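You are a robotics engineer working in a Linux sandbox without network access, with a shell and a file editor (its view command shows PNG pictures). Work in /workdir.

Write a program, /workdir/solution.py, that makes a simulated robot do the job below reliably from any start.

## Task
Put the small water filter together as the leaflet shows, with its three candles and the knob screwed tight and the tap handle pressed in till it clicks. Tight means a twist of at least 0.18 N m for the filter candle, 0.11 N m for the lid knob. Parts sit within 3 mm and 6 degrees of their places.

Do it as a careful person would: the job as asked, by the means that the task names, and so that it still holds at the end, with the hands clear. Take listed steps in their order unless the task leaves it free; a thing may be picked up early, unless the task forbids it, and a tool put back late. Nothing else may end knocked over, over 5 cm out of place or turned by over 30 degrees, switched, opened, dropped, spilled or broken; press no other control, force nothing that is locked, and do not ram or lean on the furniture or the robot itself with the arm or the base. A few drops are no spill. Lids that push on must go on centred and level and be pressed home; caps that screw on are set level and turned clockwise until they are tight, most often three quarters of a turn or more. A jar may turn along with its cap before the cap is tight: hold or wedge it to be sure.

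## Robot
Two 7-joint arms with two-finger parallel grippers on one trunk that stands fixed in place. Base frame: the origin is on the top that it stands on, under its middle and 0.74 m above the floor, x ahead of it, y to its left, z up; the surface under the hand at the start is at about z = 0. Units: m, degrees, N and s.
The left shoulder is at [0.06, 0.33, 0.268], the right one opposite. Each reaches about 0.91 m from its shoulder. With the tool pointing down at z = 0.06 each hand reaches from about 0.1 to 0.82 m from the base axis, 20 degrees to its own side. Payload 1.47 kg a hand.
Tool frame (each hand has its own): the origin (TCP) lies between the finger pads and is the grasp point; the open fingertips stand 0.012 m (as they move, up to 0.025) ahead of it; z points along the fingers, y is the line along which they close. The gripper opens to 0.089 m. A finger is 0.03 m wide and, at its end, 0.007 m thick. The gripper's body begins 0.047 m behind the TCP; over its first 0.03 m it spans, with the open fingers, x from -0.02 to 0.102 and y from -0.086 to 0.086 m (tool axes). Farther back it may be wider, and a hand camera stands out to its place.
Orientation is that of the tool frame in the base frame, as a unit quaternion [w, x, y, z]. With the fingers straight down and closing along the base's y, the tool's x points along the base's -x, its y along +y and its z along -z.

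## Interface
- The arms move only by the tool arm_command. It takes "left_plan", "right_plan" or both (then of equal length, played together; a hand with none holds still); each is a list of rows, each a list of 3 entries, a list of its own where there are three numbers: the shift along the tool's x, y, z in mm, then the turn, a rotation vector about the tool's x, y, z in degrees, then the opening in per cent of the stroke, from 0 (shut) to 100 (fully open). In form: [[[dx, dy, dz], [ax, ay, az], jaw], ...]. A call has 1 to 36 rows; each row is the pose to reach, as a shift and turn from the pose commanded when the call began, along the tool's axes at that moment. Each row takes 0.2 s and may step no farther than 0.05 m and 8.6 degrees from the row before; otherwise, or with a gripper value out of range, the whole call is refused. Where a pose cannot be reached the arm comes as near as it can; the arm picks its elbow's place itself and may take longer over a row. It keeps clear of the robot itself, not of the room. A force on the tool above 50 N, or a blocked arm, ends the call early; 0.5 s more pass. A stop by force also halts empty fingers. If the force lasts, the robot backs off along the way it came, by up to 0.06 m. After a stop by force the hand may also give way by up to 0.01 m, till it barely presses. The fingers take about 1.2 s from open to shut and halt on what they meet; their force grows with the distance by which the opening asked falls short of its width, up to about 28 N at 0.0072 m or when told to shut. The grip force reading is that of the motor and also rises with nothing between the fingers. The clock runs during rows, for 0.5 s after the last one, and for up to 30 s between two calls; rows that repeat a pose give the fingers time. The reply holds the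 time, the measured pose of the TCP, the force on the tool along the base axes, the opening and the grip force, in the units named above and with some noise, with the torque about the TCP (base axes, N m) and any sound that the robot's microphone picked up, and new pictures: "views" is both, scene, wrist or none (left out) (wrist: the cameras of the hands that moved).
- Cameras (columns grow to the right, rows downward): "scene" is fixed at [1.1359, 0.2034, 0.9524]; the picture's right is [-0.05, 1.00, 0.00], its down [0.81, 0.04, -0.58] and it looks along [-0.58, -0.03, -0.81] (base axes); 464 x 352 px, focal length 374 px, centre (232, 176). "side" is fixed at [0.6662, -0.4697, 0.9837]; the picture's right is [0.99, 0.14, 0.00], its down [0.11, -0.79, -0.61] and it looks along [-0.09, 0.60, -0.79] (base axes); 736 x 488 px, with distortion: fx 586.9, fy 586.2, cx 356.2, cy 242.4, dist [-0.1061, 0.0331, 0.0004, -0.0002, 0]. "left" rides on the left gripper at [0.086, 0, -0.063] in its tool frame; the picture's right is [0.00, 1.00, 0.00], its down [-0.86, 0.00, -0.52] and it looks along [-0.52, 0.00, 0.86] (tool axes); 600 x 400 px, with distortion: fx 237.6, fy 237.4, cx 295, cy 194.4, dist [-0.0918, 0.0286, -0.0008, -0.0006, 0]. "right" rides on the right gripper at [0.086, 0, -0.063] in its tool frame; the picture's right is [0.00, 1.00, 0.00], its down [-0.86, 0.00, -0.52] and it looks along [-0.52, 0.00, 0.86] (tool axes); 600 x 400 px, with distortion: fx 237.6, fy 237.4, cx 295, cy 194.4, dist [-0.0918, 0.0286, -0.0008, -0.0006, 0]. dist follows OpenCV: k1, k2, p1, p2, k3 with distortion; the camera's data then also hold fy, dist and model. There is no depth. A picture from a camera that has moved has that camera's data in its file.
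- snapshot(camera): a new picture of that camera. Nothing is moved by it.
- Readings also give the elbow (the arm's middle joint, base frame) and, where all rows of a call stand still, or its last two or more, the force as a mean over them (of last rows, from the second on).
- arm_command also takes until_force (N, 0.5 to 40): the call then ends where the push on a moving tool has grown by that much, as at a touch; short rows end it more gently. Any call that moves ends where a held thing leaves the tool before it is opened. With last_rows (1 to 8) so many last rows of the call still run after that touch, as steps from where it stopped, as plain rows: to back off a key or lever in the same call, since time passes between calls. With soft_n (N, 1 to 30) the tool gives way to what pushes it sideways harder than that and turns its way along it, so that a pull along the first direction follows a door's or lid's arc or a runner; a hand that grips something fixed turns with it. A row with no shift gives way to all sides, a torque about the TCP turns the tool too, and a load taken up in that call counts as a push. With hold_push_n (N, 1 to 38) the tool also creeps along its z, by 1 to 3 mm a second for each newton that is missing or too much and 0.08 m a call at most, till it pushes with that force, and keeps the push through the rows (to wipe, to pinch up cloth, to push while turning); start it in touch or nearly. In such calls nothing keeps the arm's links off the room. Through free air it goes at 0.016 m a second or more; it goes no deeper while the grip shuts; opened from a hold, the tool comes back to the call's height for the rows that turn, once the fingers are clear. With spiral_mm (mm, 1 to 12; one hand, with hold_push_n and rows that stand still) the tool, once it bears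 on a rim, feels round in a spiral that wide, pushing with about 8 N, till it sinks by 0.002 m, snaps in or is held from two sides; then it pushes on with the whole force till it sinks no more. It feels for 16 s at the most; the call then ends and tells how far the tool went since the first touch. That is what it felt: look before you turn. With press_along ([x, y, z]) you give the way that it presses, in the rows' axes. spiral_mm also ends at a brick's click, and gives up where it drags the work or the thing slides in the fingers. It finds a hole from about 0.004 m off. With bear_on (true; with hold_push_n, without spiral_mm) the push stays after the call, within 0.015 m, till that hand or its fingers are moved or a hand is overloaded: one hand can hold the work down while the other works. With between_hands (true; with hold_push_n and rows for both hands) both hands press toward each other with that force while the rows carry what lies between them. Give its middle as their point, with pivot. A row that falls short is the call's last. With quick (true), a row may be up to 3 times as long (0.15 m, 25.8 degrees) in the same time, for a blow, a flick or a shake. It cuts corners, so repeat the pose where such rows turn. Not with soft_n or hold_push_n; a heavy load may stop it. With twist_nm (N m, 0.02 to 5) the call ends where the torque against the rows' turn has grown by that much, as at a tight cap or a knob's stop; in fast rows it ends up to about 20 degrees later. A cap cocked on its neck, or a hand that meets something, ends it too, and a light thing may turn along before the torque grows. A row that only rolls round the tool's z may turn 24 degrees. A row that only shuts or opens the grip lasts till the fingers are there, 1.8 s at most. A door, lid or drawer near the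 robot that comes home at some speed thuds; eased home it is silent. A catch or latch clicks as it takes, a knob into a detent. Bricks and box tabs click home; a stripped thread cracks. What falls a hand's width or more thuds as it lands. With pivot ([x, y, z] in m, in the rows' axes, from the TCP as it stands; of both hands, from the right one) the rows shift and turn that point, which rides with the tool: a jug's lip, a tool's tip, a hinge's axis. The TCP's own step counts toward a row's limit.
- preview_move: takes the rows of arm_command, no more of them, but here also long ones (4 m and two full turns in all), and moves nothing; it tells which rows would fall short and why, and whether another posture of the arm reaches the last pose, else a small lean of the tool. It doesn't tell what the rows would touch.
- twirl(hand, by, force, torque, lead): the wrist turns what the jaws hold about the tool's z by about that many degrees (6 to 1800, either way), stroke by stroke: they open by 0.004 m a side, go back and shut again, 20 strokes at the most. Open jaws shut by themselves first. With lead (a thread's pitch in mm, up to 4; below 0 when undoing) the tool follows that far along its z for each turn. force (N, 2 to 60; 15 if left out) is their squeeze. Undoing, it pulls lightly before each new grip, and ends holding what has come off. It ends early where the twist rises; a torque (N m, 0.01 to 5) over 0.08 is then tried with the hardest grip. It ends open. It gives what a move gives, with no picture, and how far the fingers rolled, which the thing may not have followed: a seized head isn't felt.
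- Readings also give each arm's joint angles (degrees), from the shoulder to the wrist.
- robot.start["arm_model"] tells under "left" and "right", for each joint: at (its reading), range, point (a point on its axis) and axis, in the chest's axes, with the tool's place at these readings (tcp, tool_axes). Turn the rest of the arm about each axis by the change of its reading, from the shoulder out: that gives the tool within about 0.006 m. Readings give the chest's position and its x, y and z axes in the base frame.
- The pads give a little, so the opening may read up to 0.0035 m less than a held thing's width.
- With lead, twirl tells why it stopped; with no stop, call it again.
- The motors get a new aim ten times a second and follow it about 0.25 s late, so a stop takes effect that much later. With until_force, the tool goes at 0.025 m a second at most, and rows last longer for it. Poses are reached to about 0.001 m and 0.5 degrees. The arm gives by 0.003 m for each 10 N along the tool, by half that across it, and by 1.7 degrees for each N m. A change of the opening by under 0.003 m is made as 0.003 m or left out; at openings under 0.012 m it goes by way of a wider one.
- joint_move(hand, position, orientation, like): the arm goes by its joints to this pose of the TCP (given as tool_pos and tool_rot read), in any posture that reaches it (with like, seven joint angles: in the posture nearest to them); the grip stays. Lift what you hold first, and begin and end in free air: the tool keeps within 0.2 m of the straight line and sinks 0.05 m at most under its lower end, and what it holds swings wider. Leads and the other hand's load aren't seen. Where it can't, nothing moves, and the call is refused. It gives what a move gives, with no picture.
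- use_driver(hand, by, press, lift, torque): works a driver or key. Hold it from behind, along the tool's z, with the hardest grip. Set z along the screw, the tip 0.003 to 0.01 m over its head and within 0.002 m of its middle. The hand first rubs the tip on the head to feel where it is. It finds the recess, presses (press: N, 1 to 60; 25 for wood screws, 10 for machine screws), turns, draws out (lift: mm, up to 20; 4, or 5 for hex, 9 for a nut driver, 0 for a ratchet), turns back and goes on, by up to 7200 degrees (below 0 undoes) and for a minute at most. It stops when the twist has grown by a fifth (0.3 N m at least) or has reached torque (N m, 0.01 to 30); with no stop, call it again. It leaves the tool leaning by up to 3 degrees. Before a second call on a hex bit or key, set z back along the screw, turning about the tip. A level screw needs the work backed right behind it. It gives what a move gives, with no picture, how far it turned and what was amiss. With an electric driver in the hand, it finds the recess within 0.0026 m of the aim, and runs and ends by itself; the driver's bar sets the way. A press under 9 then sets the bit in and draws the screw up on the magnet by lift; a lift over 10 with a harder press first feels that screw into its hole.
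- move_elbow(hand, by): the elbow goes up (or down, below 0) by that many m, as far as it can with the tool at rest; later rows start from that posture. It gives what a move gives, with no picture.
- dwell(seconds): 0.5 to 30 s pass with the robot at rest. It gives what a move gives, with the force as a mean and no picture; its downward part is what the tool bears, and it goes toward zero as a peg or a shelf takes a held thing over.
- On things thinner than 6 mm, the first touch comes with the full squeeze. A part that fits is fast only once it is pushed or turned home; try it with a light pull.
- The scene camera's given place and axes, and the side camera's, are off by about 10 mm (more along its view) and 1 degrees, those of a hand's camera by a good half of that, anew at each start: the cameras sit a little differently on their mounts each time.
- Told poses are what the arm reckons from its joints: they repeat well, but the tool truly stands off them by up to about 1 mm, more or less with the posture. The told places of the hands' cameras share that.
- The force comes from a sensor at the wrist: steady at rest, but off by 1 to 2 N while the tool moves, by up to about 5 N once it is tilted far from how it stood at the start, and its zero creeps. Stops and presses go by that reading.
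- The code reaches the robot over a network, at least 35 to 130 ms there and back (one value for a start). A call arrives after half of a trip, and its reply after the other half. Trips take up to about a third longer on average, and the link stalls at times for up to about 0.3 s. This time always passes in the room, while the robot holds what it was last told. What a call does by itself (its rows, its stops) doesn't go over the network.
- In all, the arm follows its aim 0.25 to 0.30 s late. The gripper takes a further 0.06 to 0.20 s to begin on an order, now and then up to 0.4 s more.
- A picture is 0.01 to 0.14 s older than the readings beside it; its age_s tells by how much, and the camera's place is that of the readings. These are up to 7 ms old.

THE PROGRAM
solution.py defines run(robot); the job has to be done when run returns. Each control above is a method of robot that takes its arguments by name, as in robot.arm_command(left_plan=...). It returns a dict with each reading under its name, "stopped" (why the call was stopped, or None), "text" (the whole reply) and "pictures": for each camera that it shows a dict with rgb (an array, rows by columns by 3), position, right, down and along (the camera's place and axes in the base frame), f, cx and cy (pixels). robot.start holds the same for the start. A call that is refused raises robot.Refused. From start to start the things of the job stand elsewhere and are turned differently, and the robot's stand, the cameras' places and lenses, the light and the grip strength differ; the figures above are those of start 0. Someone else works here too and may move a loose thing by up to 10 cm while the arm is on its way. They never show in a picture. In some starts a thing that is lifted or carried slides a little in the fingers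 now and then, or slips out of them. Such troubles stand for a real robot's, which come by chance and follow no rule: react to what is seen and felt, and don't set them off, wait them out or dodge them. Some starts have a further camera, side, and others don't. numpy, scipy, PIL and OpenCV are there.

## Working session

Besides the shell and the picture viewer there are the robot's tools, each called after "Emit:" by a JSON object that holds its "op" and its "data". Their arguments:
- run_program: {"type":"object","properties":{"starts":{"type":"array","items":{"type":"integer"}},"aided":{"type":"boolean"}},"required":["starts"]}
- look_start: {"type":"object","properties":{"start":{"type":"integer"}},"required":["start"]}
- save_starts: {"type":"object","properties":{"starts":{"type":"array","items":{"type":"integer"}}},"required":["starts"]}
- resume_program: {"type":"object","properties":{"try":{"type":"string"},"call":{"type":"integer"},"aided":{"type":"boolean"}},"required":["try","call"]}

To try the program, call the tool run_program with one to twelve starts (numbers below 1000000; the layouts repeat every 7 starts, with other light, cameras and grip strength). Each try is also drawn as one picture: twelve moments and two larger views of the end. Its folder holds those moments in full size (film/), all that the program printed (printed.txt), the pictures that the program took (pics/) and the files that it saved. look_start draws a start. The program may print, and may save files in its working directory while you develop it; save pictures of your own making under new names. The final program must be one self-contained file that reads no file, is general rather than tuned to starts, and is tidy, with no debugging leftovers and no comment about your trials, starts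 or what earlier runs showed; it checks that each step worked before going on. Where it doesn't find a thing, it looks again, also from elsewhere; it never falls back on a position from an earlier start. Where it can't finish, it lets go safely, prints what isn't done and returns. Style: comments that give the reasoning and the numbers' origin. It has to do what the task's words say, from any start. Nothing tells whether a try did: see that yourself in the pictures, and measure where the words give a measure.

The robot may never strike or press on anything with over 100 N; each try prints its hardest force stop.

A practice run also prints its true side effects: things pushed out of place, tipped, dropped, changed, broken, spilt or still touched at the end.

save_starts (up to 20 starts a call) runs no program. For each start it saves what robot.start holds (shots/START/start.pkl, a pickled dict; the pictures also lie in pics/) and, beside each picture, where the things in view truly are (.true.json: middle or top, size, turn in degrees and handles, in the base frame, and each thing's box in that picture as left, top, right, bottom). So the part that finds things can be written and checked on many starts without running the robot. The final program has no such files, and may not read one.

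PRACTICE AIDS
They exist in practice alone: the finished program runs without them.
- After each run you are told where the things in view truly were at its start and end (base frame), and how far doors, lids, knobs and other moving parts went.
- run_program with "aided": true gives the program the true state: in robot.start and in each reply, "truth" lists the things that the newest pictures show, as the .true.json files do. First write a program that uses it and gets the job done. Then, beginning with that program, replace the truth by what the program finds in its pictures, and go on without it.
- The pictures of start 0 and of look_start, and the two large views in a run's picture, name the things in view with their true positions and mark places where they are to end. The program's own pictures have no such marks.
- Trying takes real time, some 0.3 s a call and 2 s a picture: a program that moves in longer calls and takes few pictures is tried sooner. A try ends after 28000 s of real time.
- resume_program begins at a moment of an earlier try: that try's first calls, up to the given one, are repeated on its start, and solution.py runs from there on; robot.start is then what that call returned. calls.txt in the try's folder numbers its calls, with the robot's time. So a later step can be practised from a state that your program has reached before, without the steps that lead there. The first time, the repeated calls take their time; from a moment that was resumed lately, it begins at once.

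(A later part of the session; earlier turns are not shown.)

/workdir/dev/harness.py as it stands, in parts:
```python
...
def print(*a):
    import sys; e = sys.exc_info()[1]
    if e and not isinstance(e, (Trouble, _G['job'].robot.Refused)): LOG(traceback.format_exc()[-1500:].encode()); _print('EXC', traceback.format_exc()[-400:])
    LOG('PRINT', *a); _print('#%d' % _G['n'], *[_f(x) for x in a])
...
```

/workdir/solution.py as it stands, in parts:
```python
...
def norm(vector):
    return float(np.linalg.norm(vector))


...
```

Emit:
{"op": "run_program", "data": {"starts": [128,129,130,131,132,133,134]}}

```text
start 128: the program ran to its end; ended at 1241 s after 847 calls; force stops 0; side effects: none; picture: runs/046_start128/film.png
truly, at the start (base frame, m): small filter tank middle [0.418, 0.039, 0.068], turned 50.0 degrees; mineral cartridge middle [0.671, 0.512, 0.049], turned 157.0 degrees; candle plate middle [0.619, 0.286, 0.017], turned 135.0 degrees; candle seal middle [0.667, 0.045, 0.004], turned 41.0 degrees; candle seal middle [0.602, -0.013, 0.004], turned -25.0 degrees; candle seal middle [0.612, 0.095, 0.004], turned 125.0 degrees; large gasket middle [0.163, 0.091, 0.029], turned -18.0 degrees; upper chamber middle [0.274, -0.117, 0.058], turned -38.0 degrees; strainer middle [0.163, 0.091, 0.012], turned -18.0 degrees; small filter lid middle [0.748, 0.156, 0.022], turned -136.0 degrees; tap handle middle [0.492, 0.141, 0.018], turned -34.0 degrees; filter candle middle [0.756, 0.392, 0.043], turned 128.0 degrees; filter candle middle [0.606, 0.437, 0.043], turned 122.0 degrees; filter candle middle [0.466, 0.204, 0.043], turned -74.0 degrees; lid knob middle [0.562, 0.202, 0.011], turned -45.0 degrees; water filter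 leaflet middle [0.383, 0.479, 0.133], turned 51.0 degrees
truly, at the end (base frame, m): small filter tank middle [0.418, 0.039, 0.068], turned 50.0 degrees; mineral cartridge middle [0.397, 0.058, 0.073], turned 101.0 degrees; candle plate middle [0.395, 0.058, 0.144], turned 49.0 degrees; candle seal middle [0.388, 0.023, 0.143], turned -37.0 degrees; candle seal middle [0.429, 0.071, 0.143], turned 28.0 degrees; candle seal middle [0.368, 0.082, 0.143], turned -46.0 degrees; large gasket middle [0.395, 0.059, 0.144], turned 41.0 degrees; upper chamber middle [0.395, 0.059, 0.206], turned 41.0 degrees; strainer middle [0.395, 0.059, 0.255], turned 71.0 degrees; small filter lid middle [0.396, 0.058, 0.281], turned -100.0 degrees; tap handle middle [0.486, -0.019, 0.064], turned -130.0 degrees; filter candle middle [0.389, 0.023, 0.19], turned 104.0 degrees; filter candle middle [0.368, 0.082, 0.19], turned 81.0 degrees; filter candle middle [0.429, 0.07, 0.19], turned -69.0 degrees; lid knob middle [0.396, 0.058, 0.301], turned -39.0 degrees
The filter is put together.

start 129: the program ran to its end; ended at 1251 s after 842 calls; force stops 0; side effects: none; picture: runs/046_start129/film.png
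truly, at the start (base frame, m): small filter tank middle [0.457, 0.075, 0.068], turned 57.0 degrees; mineral cartridge middle [0.64, 0.508, 0.049], turned 141.0 degrees; candle plate middle [0.603, 0.306, 0.017], turned 134.0 degrees; candle seal middle [0.637, 0.03, 0.004], turned 25.0 degrees; candle seal middle [0.616, 0.149, 0.004], turned -45.0 degrees; candle seal middle [0.647, 0.111, 0.004], turned 134.0 degrees; large gasket middle [0.221, 0.029, 0.029], turned -25.0 degrees; upper chamber middle [0.386, -0.156, 0.058], turned -55.0 degrees; strainer middle [0.221, 0.029, 0.012], turned -25.0 degrees; small filter lid middle [0.736, 0.191, 0.022], turned -130.0 degrees; tap handle middle [0.561, 0.195, 0.018], turned -59.0 degrees; filter candle middle [0.57, 0.446, 0.043], turned 156.0 degrees; filter candle middle [0.721, 0.36, 0.043], turned 161.0 degrees; filter candle middle [0.431, 0.273, 0.043], turned -35.0 degrees; lid knob middle [0.508, 0.246, 0.011], turned -55.0 degrees; water filter leaflet middle [0.395, 0.513, 0.133], turned 50.0 degrees
truly, at the end (base frame, m): small filter tank middle [0.457, 0.075, 0.068], turned 57.0 degrees; mineral cartridge middle [0.433, 0.091, 0.073], turned 93.0 degrees; candle plate middle [0.432, 0.091, 0.144], turned 58.0 degrees; candle seal middle [0.401, 0.11, 0.143], turned -114.0 degrees; candle seal middle [0.463, 0.108, 0.143], turned 13.0 degrees; candle seal middle [0.431, 0.056, 0.143], turned 34.0 degrees; large gasket middle [0.432, 0.092, 0.144], turned 25.0 degrees; upper chamber middle [0.432, 0.092, 0.206], turned 22.0 degrees; strainer middle [0.433, 0.092, 0.255], turned 63.0 degrees; small filter lid middle [0.433, 0.09, 0.281], turned -93.0 degrees; tap handle middle [0.532, 0.027,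 0.064], turned -123.0 degrees; filter candle middle [0.402, 0.11, 0.19], turned 134.0 degrees; filter candle middle [0.431, 0.055, 0.19], turned 150.0 degrees; filter candle middle [0.464, 0.108, 0.19], turned -33.0 degrees; lid knob middle [0.433, 0.09, 0.301], turned -51.0 degrees
The filter is put together.

start 130: the program ran to its end; ended at 1387 s after 892 calls; force stops 0; side effects: none; picture: runs/046_start130/film.png
truly, at the start (base frame, m): small filter tank middle [0.446, 0.065, 0.068], turned 51.0 degrees; mineral cartridge middle [0.584, 0.518, 0.049], turned 130.0 degrees; candle plate middle [0.617, 0.307, 0.017], turned 135.0 degrees; candle seal middle [0.645, -0.01, 0.004], turned 67.0 degrees; candle seal middle [0.575, 0.116, 0.004], turned -38.0 degrees; candle seal middle [0.692, 0.061, 0.004], turned 134.0 degrees; large gasket middle [0.198, -0.004, 0.029], turned -25.0 degrees; upper chamber middle [0.371, -0.105, 0.058], turned -46.0 degrees; strainer middle [0.198, -0.004, 0.012], turned -25.0 degrees; small filter lid middle [0.755, 0.172, 0.022], turned -149.0 degrees; tap handle middle [0.524, 0.165, 0.018], turned -45.0 degrees; filter candle middle [0.719, 0.362, 0.043], turned 139.0 degrees; filter candle middle [0.646, 0.461, 0.043], turned 153.0 degrees; filter candle middle [0.485, 0.245, 0.043], turned -74.0 degrees; lid knob middle [0.562, 0.202, 0.011], turned -45.0 degrees; water filter leaflet middle [0.379, 0.543, 0.133], turned 46.0 degrees
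truly, at the end (base frame, m): small filter tank middle [0.413, 0.132, 0.068], turned 51.0 degrees; mineral cartridge middle [0.39, 0.15, 0.073], turned 70.0 degrees; candle plate middle [0.39, 0.15, 0.144], turned 50.0 degrees; candle seal middle [0.362, 0.174, 0.143], turned -142.0 degrees; candle seal middle [0.423, 0.163, 0.143], turned 3.0 degrees; candle seal middle [0.384, 0.115, 0.143], turned 61.0 degrees; large gasket middle [0.39, 0.151, 0.144], turned 59.0 degrees; upper chamber middle [0.389, 0.151, 0.206], turned 31.0 degrees; strainer middle [0.389, 0.151, 0.255], turned 69.0 degrees; small filter lid middle [0.39, 0.15, 0.281], turned -102.0 degrees; tap handle middle [0.482, 0.077, 0.064], turned -129.0 degrees; filter candle middle [0.362, 0.173, 0.19], turned 138.0 degrees; filter candle middle [0.384, 0.115, 0.19], turned 131.0 degrees; filter candle middle [0.423, 0.163, 0.19], turned -68.0 degrees; lid knob middle [0.39, 0.15, 0.301], turned 75.0 degrees
the tap handle: the tap is not seen where it should be
The filter is put together.

start 131: the program ran to its end; ended at 1223 s after 840 calls; force stops 0; side effects: none; picture: runs/046_start131/film.png
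truly, at the start (base frame, m): small filter tank middle [0.44, 0.051, 0.068], turned 68.0 degrees; mineral cartridge middle [0.644, 0.496, 0.049], turned 159.0 degrees; candle plate middle [0.619, 0.286, 0.017], turned 135.0 degrees; candle seal middle [0.614, 0.008, 0.004], turned 43.0 degrees; candle seal middle [0.598, 0.11, 0.004], turned -32.0 degrees; candle seal middle [0.647, -0.031, 0.004], turned 116.0 degrees; large gasket middle [0.137, 0.069, 0.029], turned -30.0 degrees; upper chamber middle [0.325, -0.125, 0.058], turned -49.0 degrees; strainer middle [0.137, 0.069, 0.012], turned -30.0 degrees; small filter lid middle [0.743, 0.141, 0.022], turned -135.0 degrees; tap handle middle [0.515, 0.169, 0.018], turned -58.0 degrees; filter candle middle [0.738, 0.442, 0.043], turned 130.0 degrees; filter candle middle [0.561, 0.418, 0.043], turned 160.0 degrees; filter candle middle [0.386, 0.255, 0.043], turned -78.0 degrees; lid knob middle [0.562, 0.202, 0.011], turned -45.0 degrees; water filter leaflet middle [0.402, 0.496, 0.133], turned 42.0 degrees
truly, at the end (base frame, m): small filter tank middle [0.44, 0.051, 0.068], turned 68.0 degrees; mineral cartridge middle [0.413, 0.061, 0.073], turned 126.0 degrees; candle plate middle [0.412, 0.061, 0.144], turned 68.0 degrees; candle seal middle [0.378, 0.075, 0.143], turned -88.0 degrees; candle seal middle [0.44, 0.083, 0.143], turned 39.0 degrees; candle seal middle [0.416, 0.025, 0.143], turned 62.0 degrees; large gasket middle [0.411, 0.062, 0.144], turned 38.0 degrees; upper chamber middle [0.411, 0.061, 0.206], turned 27.0 degrees; strainer middle [0.412, 0.061, 0.255], turned 71.0 degrees; small filter lid middle [0.413, 0.062, 0.281], turned -103.0 degrees; tap handle middle [0.523, 0.018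, 0.064], turned -112.0 degrees; filter candle middle [0.417, 0.025, 0.19], turned 103.0 degrees; filter candle middle [0.379, 0.074, 0.19], turned 135.0 degrees; filter candle middle [0.441, 0.083, 0.19], turned -67.0 degrees; lid knob middle [0.413, 0.062, 0.301], turned 5.0 degrees
The filter is put together.

start 132: the program ran to its end; ended at 1280 s after 842 calls; force stops 0; side effects: none; picture: runs/046_start132/film.png
truly, at the start (base frame, m): small filter tank middle [0.396, 0.016, 0.068], turned 70.0 degrees; mineral cartridge middle [0.551, 0.414, 0.049], turned 148.0 degrees; candle plate middle [0.583, 0.251, 0.017], turned 135.0 degrees; candle seal middle [0.602, -0.034, 0.004], turned 20.0 degrees; candle seal middle [0.532, 0.097, 0.004], turned -82.0 degrees; candle seal middle [0.658, 0.006, 0.004], turned 130.0 degrees; large gasket middle [0.147, 0.087, 0.029], turned -43.0 degrees; upper chamber middle [0.235, -0.134, 0.058], turned -45.0 degrees; strainer middle [0.147, 0.087, 0.012], turned -43.0 degrees; small filter lid middle [0.696, 0.125, 0.022], turned -131.0 degrees; tap handle middle [0.475, 0.136, 0.018], turned -49.0 degrees; filter candle middle [0.688, 0.428, 0.043], turned 139.0 degrees; filter candle middle [0.632, 0.362, 0.043], turned 127.0 degrees; filter candle middle [0.449, 0.208, 0.043], turned -35.0 degrees; lid knob middle [0.527, 0.166, 0.011], turned -45.0 degrees; water filter leaflet middle [0.371, 0.51, 0.133], turned 57.0 degrees
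truly, at the end (base frame, m): small filter tank middle [0.395, 0.015, 0.068], turned 68.0 degrees; mineral cartridge middle [0.368, 0.025, 0.073], turned 118.0 degrees; candle plate middle [0.368, 0.024, 0.144], turned 68.0 degrees; candle seal middle [0.333, 0.038, 0.143], turned -131.0 degrees; candle seal middle [0.396, 0.047, 0.143], turned 2.0 degrees; candle seal middle [0.372, -0.011, 0.143], turned 73.0 degrees; large gasket middle [0.367, 0.025, 0.144], turned 44.0 degrees; upper chamber middle [0.367, 0.025, 0.206], turned 34.0 degrees; strainer middle [0.367, 0.025, 0.255], turned 37.0 degrees; small filter lid middle [0.368, 0.025, 0.281], turned -106.0 degrees; tap handle middle [0.478, -0.018, 0.064], turned -111.0 degrees; filter candle middle [0.373, -0.011, 0.19], turned 108.0 degrees; filter candle middle [0.334, 0.038, 0.19], turned 95.0 degrees; filter candle middle [0.396, 0.047, 0.19], turned -34.0 degrees; lid knob middle [0.368, 0.025, 0.301], turned -47.0 degrees
The filter is put together.

start 133: the program ran to its end; ended at 1336 s after 869 calls; force stops 0; side effects: none; picture: runs/046_start133/film.png
truly, at the start (base frame, m): small filter tank middle [0.443, 0.085, 0.068], turned 53.0 degrees; mineral cartridge middle [0.588, 0.429, 0.049], turned 140.0 degrees; candle plate middle [0.619, 0.286, 0.017], turned 135.0 degrees; candle seal middle [0.594, -0.023, 0.004], turned 19.0 degrees; candle seal middle [0.598, 0.111, 0.004], turned -60.0 degrees; candle seal middle [0.654, 0.0, 0.004], turned 139.0 degrees; large gasket middle [0.177, 0.011, 0.029], turned -53.0 degrees; upper chamber middle [0.35, -0.079, 0.058], turned -53.0 degrees; strainer middle [0.177, 0.011, 0.012], turned -53.0 degrees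; small filter lid middle [0.756, 0.162, 0.022], turned -137.0 degrees; tap handle middle [0.514, 0.242, 0.018], turned -60.0 degrees; filter candle middle [0.633, 0.503, 0.043], turned 162.0 degrees; filter candle middle [0.686, 0.452, 0.043], turned 159.0 degrees; filter candle middle [0.45, 0.276, 0.043], turned -55.0 degrees; lid knob middle [0.562, 0.202, 0.011], turned -45.0 degrees; water filter leaflet middle [0.4, 0.522, 0.133], turned 55.0 degrees
truly, at the end (base frame, m): small filter tank middle [0.443, 0.085, 0.068], turned 53.0 degrees; mineral cartridge middle [0.42, 0.102, 0.073], turned 90.0 degrees; candle plate middle [0.419, 0.102, 0.144], turned 52.0 degrees; candle seal middle [0.39, 0.125, 0.143], turned -149.0 degrees; candle seal middle [0.452, 0.116, 0.143], turned -35.0 degrees; candle seal middle [0.413, 0.067, 0.143], turned 70.0 degrees; large gasket middle [0.418, 0.103, 0.144], turned 32.0 degrees; upper chamber middle [0.418, 0.103, 0.206], turned 23.0 degrees; strainer middle [0.418, 0.103, 0.255], turned 38.0 degrees; small filter lid middle [0.419, 0.103, 0.281], turned -96.0 degrees; tap handle middle [0.514, 0.031, 0.064], turned -127.0 degrees; filter candle middle [0.414, 0.067, 0.19], turned 130.0 degrees; filter candle middle [0.391, 0.124, 0.19], turned 155.0 degrees; filter candle middle [0.452, 0.116, 0.19], turned -53.0 degrees; lid knob middle [0.419, 0.103, 0.301], turned -71.0 degrees
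The filter is put together.

start 134: the program ran to its end; ended at 1403 s after 894 calls; force stops 0; side effects: none; picture: runs/046_start134/film.png
truly, at the start (base frame, m): small filter tank middle [0.424, 0.05, 0.068], turned 65.0 degrees; mineral cartridge middle [0.633, 0.467, 0.049], turned 148.0 degrees; candle plate middle [0.619, 0.286, 0.017], turned 135.0 degrees; candle seal middle [0.648, -0.002, 0.004], turned 18.0 degrees; candle seal middle [0.583, 0.133, 0.004], turned -44.0 degrees; candle seal middle [0.604, 0.065, 0.004], turned 164.0 degrees; large gasket middle [0.137, 0.055, 0.029], turned -43.0 degrees; upper chamber middle [0.296, -0.12, 0.058], turned -11.0 degrees; strainer middle [0.137, 0.055, 0.012], turned -43.0 degrees; small filter lid middle [0.729, 0.157, 0.022], turned -135.0 degrees; tap handle middle [0.508, 0.162, 0.018], turned -30.0 degrees; filter candle middle [0.759, 0.415, 0.043], turned 119.0 degrees; filter candle middle [0.712, 0.356, 0.043], turned 112.0 degrees; filter candle middle [0.455, 0.23, 0.043], turned -42.0 degrees; lid knob middle [0.562, 0.202, 0.011], turned -45.0 degrees; water filter leaflet middle [0.405, 0.482, 0.133], turned 46.0 degrees
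truly, at the end (base frame, m): small filter tank middle [0.424, 0.05, 0.068], turned 65.0 degrees; mineral cartridge middle [0.398, 0.061, 0.073], turned 110.0 degrees; candle plate middle [0.399, 0.063, 0.144], turned 64.0 degrees; candle seal middle [0.401, 0.027, 0.143], turned -43.0 degrees; candle seal middle [0.428, 0.084, 0.143], turned 15.0 degrees; candle seal middle [0.366, 0.08, 0.143], turned -2.0 degrees; large gasket middle [0.399, 0.064, 0.144], turned 25.0 degrees; upper chamber middle [0.398, 0.064, 0.206], turned 66.0 degrees; strainer middle [0.398, 0.063, 0.255], turned 51.0 degrees; small filter lid middle [0.398, 0.062, 0.281], turned -102.0 degrees; tap handle middle [0.504, 0.012, 0.064], turned -115.0 degrees; filter candle middle [0.401, 0.027, 0.19], turned 85.0 degrees; filter candle middle [0.366, 0.079, 0.19], turned 86.0 degrees; filter candle middle [0.429, 0.083, 0.19], turned -43.0 degrees; lid knob middle [0.398, 0.062, 0.301], turned -35.0 degrees
the lid: the lid is not seen where it should be
The filter is put together.
```

```bash
cd /workdir && cmp solution.py dev/final_046.py && echo same && ls runs | tail -8 && for s in 130 134; do cat runs/046_start$s/printed.txt; done; ls runs/046_start130 runs/046_start130/film
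```

```text
same
045_start127
046_start128
046_start129
046_start130
046_start131
046_start132
046_start133
046_start134
the tap handle: the tap is not seen where it should be
The filter is put together.
the lid: the lid is not seen where it should be
The filter is put together.
runs/046_start130:
calls.txt
film
film.png
pics
printed.txt
solution.py

runs/046_start130/film:
00_0s.png
01_44s.png
02_112s.png
03_156s.png
04_235s.png
05_325s.png
06_510s.png
07_700s.png
08_864s.png
09_1011s.png
10_1245s.png
11_1387s.png
```

View /workdir/runs/046_start130/film.png

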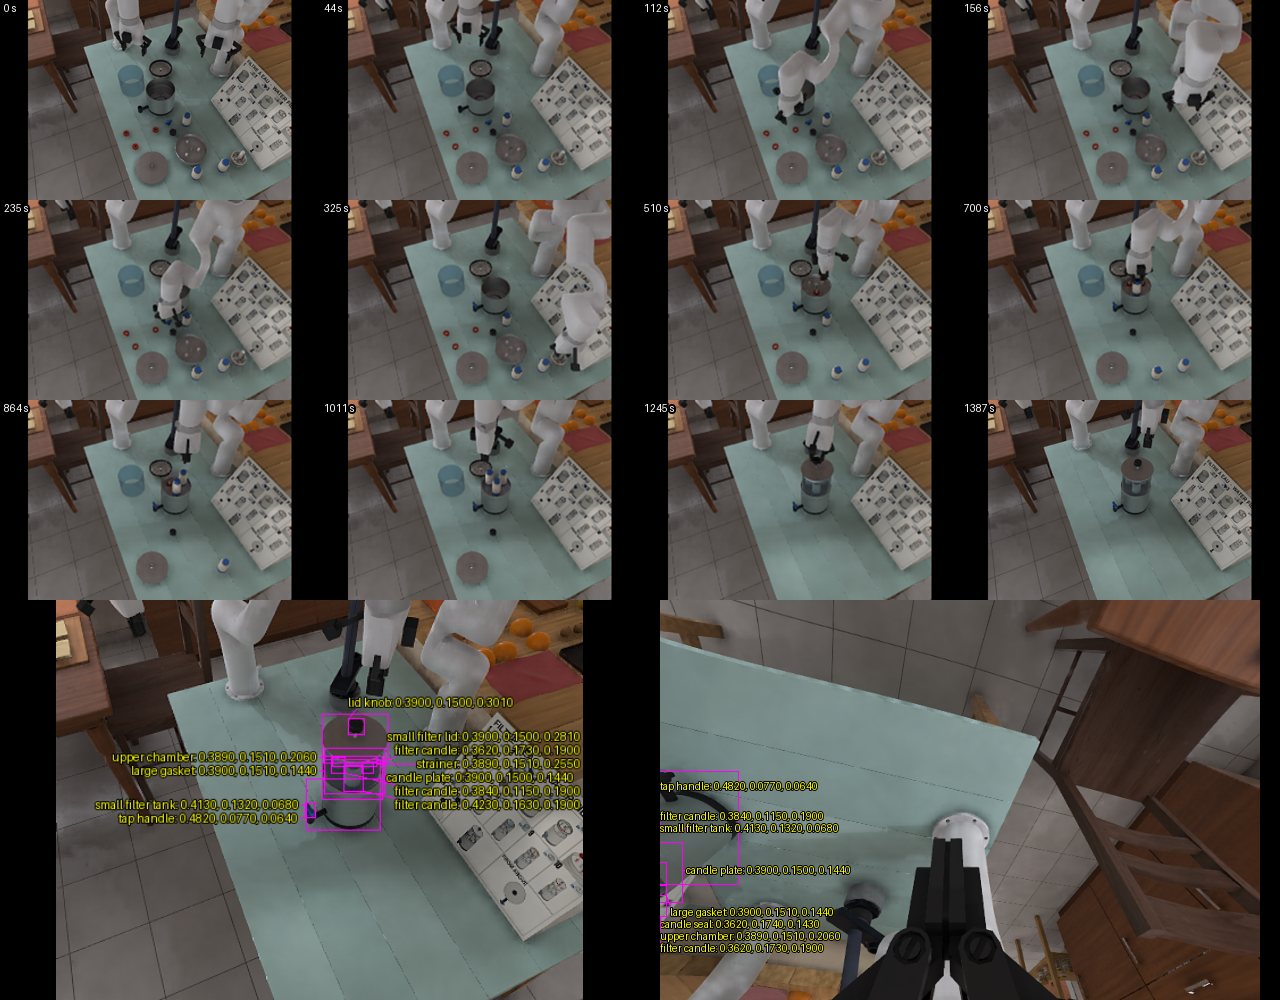

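```bash
cd /workdir; ls -ld --time-style=full-iso runs/046_start1*/{solution.py,film.png} runs/044_start11*/{solution.py,film.png} | awk '{print $7,$9}'; for s in 128 130 134; do ls -l --time-style=full-iso runs/046_start$s/pics | awk 'NR==2{print "first",$7} END{print "last",$7}'; done
head -c 600 runs/046_start130/calls.txt; echo; grep -il "click\|snap" runs/046_start1*/calls.txt; grep -ic "crack\|thud" runs/046_start1*/calls.txt
python3 - <<'E'
import numpy as np
# tank middle, tank yaw, cartridge, plate, plate yaw, gasket, chamber, strainer, lid, knob, handle, handle yaw (told end truth, mm)
T={128:((418,39),50,[(397,58),(395,58),(395,59),(395,59),(395,59),(396,58),(396,58)],49,(486,-19),-130),
129:((457,75),57,[(433,91),(432,91),(432,92),(432,92),(433,92),(433,90),(433,90)],58,(532,27),-123),
130:((413,132),51,[(390,150),(390,150),(390,151),(389,151),(389,151),(390,150),(390,150)],50,(482,77),-129),
131:((440,51),68,[(413,61),(412,61),(411,62),(411,61),(412,61),(413,62),(413,62)],68,(523,18),-112),
132:((395,15),68,[(368,25),(368,24),(367,25),(367,25),(367,25),(368,25),(368,25)],68,(478,-18),-111),
133:((443,85),53,[(420,102),(419,102),(418,103),(418,103),(418,103),(419,103),(419,103)],52,(514,31),-127),
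134:((424,50),65,[(398,61),(399,63),(399,64),(398,64),(398,63),(398,62),(398,62)],64,(504,12),-115)}
for s,(m,y,P,py,h,hy) in T.items():
    u=np.array([np.cos(np.radians(y-90)),np.sin(np.radians(y-90))]); ax=np.array(m)-29*u
    print(s,np.round(np.linalg.norm(np.array(P)-ax,axis=1),1),'plate yaw',py-y,'handle',round(np.linalg.norm(ax+117.5*u-h),1),(hy-y+90)%180-90)
E
```

```text
00:00:00.000000000 runs/044_start114/film.png
04:08:16.865322003 runs/044_start114/solution.py
00:00:00.000000000 runs/044_start115/film.png
04:08:16.865373800 runs/044_start115/solution.py
00:00:00.000000000 runs/046_start128/film.png
08:25:08.088806354 runs/046_start128/solution.py
00:00:00.000000000 runs/046_start129/film.png
08:25:04.815897294 runs/046_start129/solution.py
00:00:00.000000000 runs/046_start130/film.png
08:25:33.068026730 runs/046_start130/solution.py
00:00:00.000000000 runs/046_start131/film.png
08:25:08.409873128 runs/046_start131/solution.py
00:00:00.000000000 runs/046_start132/film.png
08:25:08.596051923 runs/046_start132/solution.py
00:00:00.000000000 runs/046_start133/film.png
08:25:34.476399383 runs/046_start133/solution.py
00:00:00.000000000 runs/046_start134/film.png
08:25:30.055838668 runs/046_start134/solution.py
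first 00:00:00.000000000
last 00:00:00.000000000
first 00:00:00.000000000
last 00:00:00.000000000
first 00:00:00.000000000
last 00:00:00.000000000
1 1.2 s arm_command
2 4.8 s joint_move
3 5.7 s arm_command
4 12.6 s joint_move
5 13.7 s dwell
6 13.8 s snapshot
7 20.8 s joint_move
8 21.9 s dwell
9 22.0 s snapshot
10 24.3 s joint_move
11 25.4 s dwell
12 25.6 s snapshot
13 28.4 s joint_move
14 29.5 s dwell
15 29.6 s snapshot
16 31.7 s joint_move
17 32.8 s dwell
18 32.9 s snapshot
19 36.2 s joint_move
20 37.3 s dwell
21 37.4 s snapshot
22 39.6 s joint_move
23 40.8 s dwell
24 40.9 s snapshot
25 43.9 s joint_move
26 45.0 s dwell
27 45.1 s snapshot
28 50.2 s joint_move
29 51.3 s dwell
30 51.4 s snapshot
31 53.0 s joint_move
32 54.1 s dwell
33 54.
runs/046_start128/calls.txt
runs/046_start129/calls.txt
runs/046_start130/calls.txt
runs/046_start131/calls.txt
runs/046_start132/calls.txt
runs/046_start133/calls.txt
runs/046_start134/calls.txt
runs/046_start128/calls.txt:0
runs/046_start129/calls.txt:0
runs/046_start130/calls.txt:0
runs/046_start131/calls.txt:0
runs/046_start132/calls.txt:0
runs/046_start133/calls.txt:0
runs/046_start134/calls.txt:0
128 [1.3 0.9 1.6 1.6 1.6 0.4 0.4] plate yaw -1 handle 1.1 0
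129 [0.4 0.7 1.4 1.4 1.2 0.9 0.9] plate yaw 1 handle 0.8 0
130 [0.5 0.5 0.9 1.6 1.6 0.5 0.5] plate yaw -1 handle 0.7 0
131 [0.9 1.4 2.1 2.3 1.4 0.2 0.2] plate yaw 0 handle 1.0 0
132 [0.9 1.9 1.4 1.4 1.4 0.9 0.9] plate yaw 0 handle 1.0 1
133 [0.5 1.  1.9 1.9 1.9 1.  1. ] plate yaw -1 handle 0.8 0
134 [1.3 1.5 2.2 1.8 0.8 0.4 0.4] plate yaw -1 handle 0.6 0
```

View /workdir/runs/046_start134/film.png

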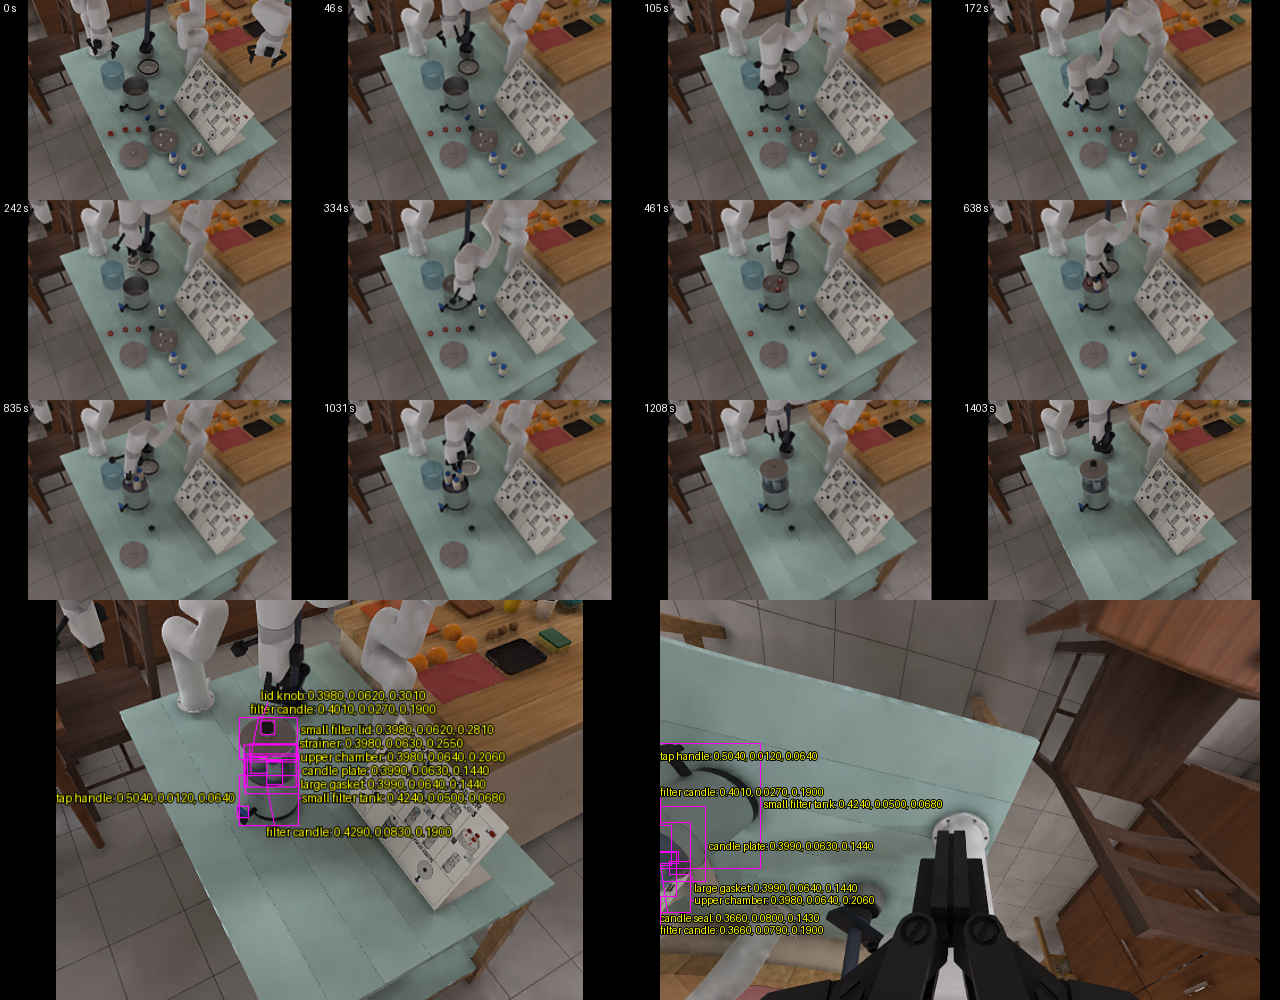

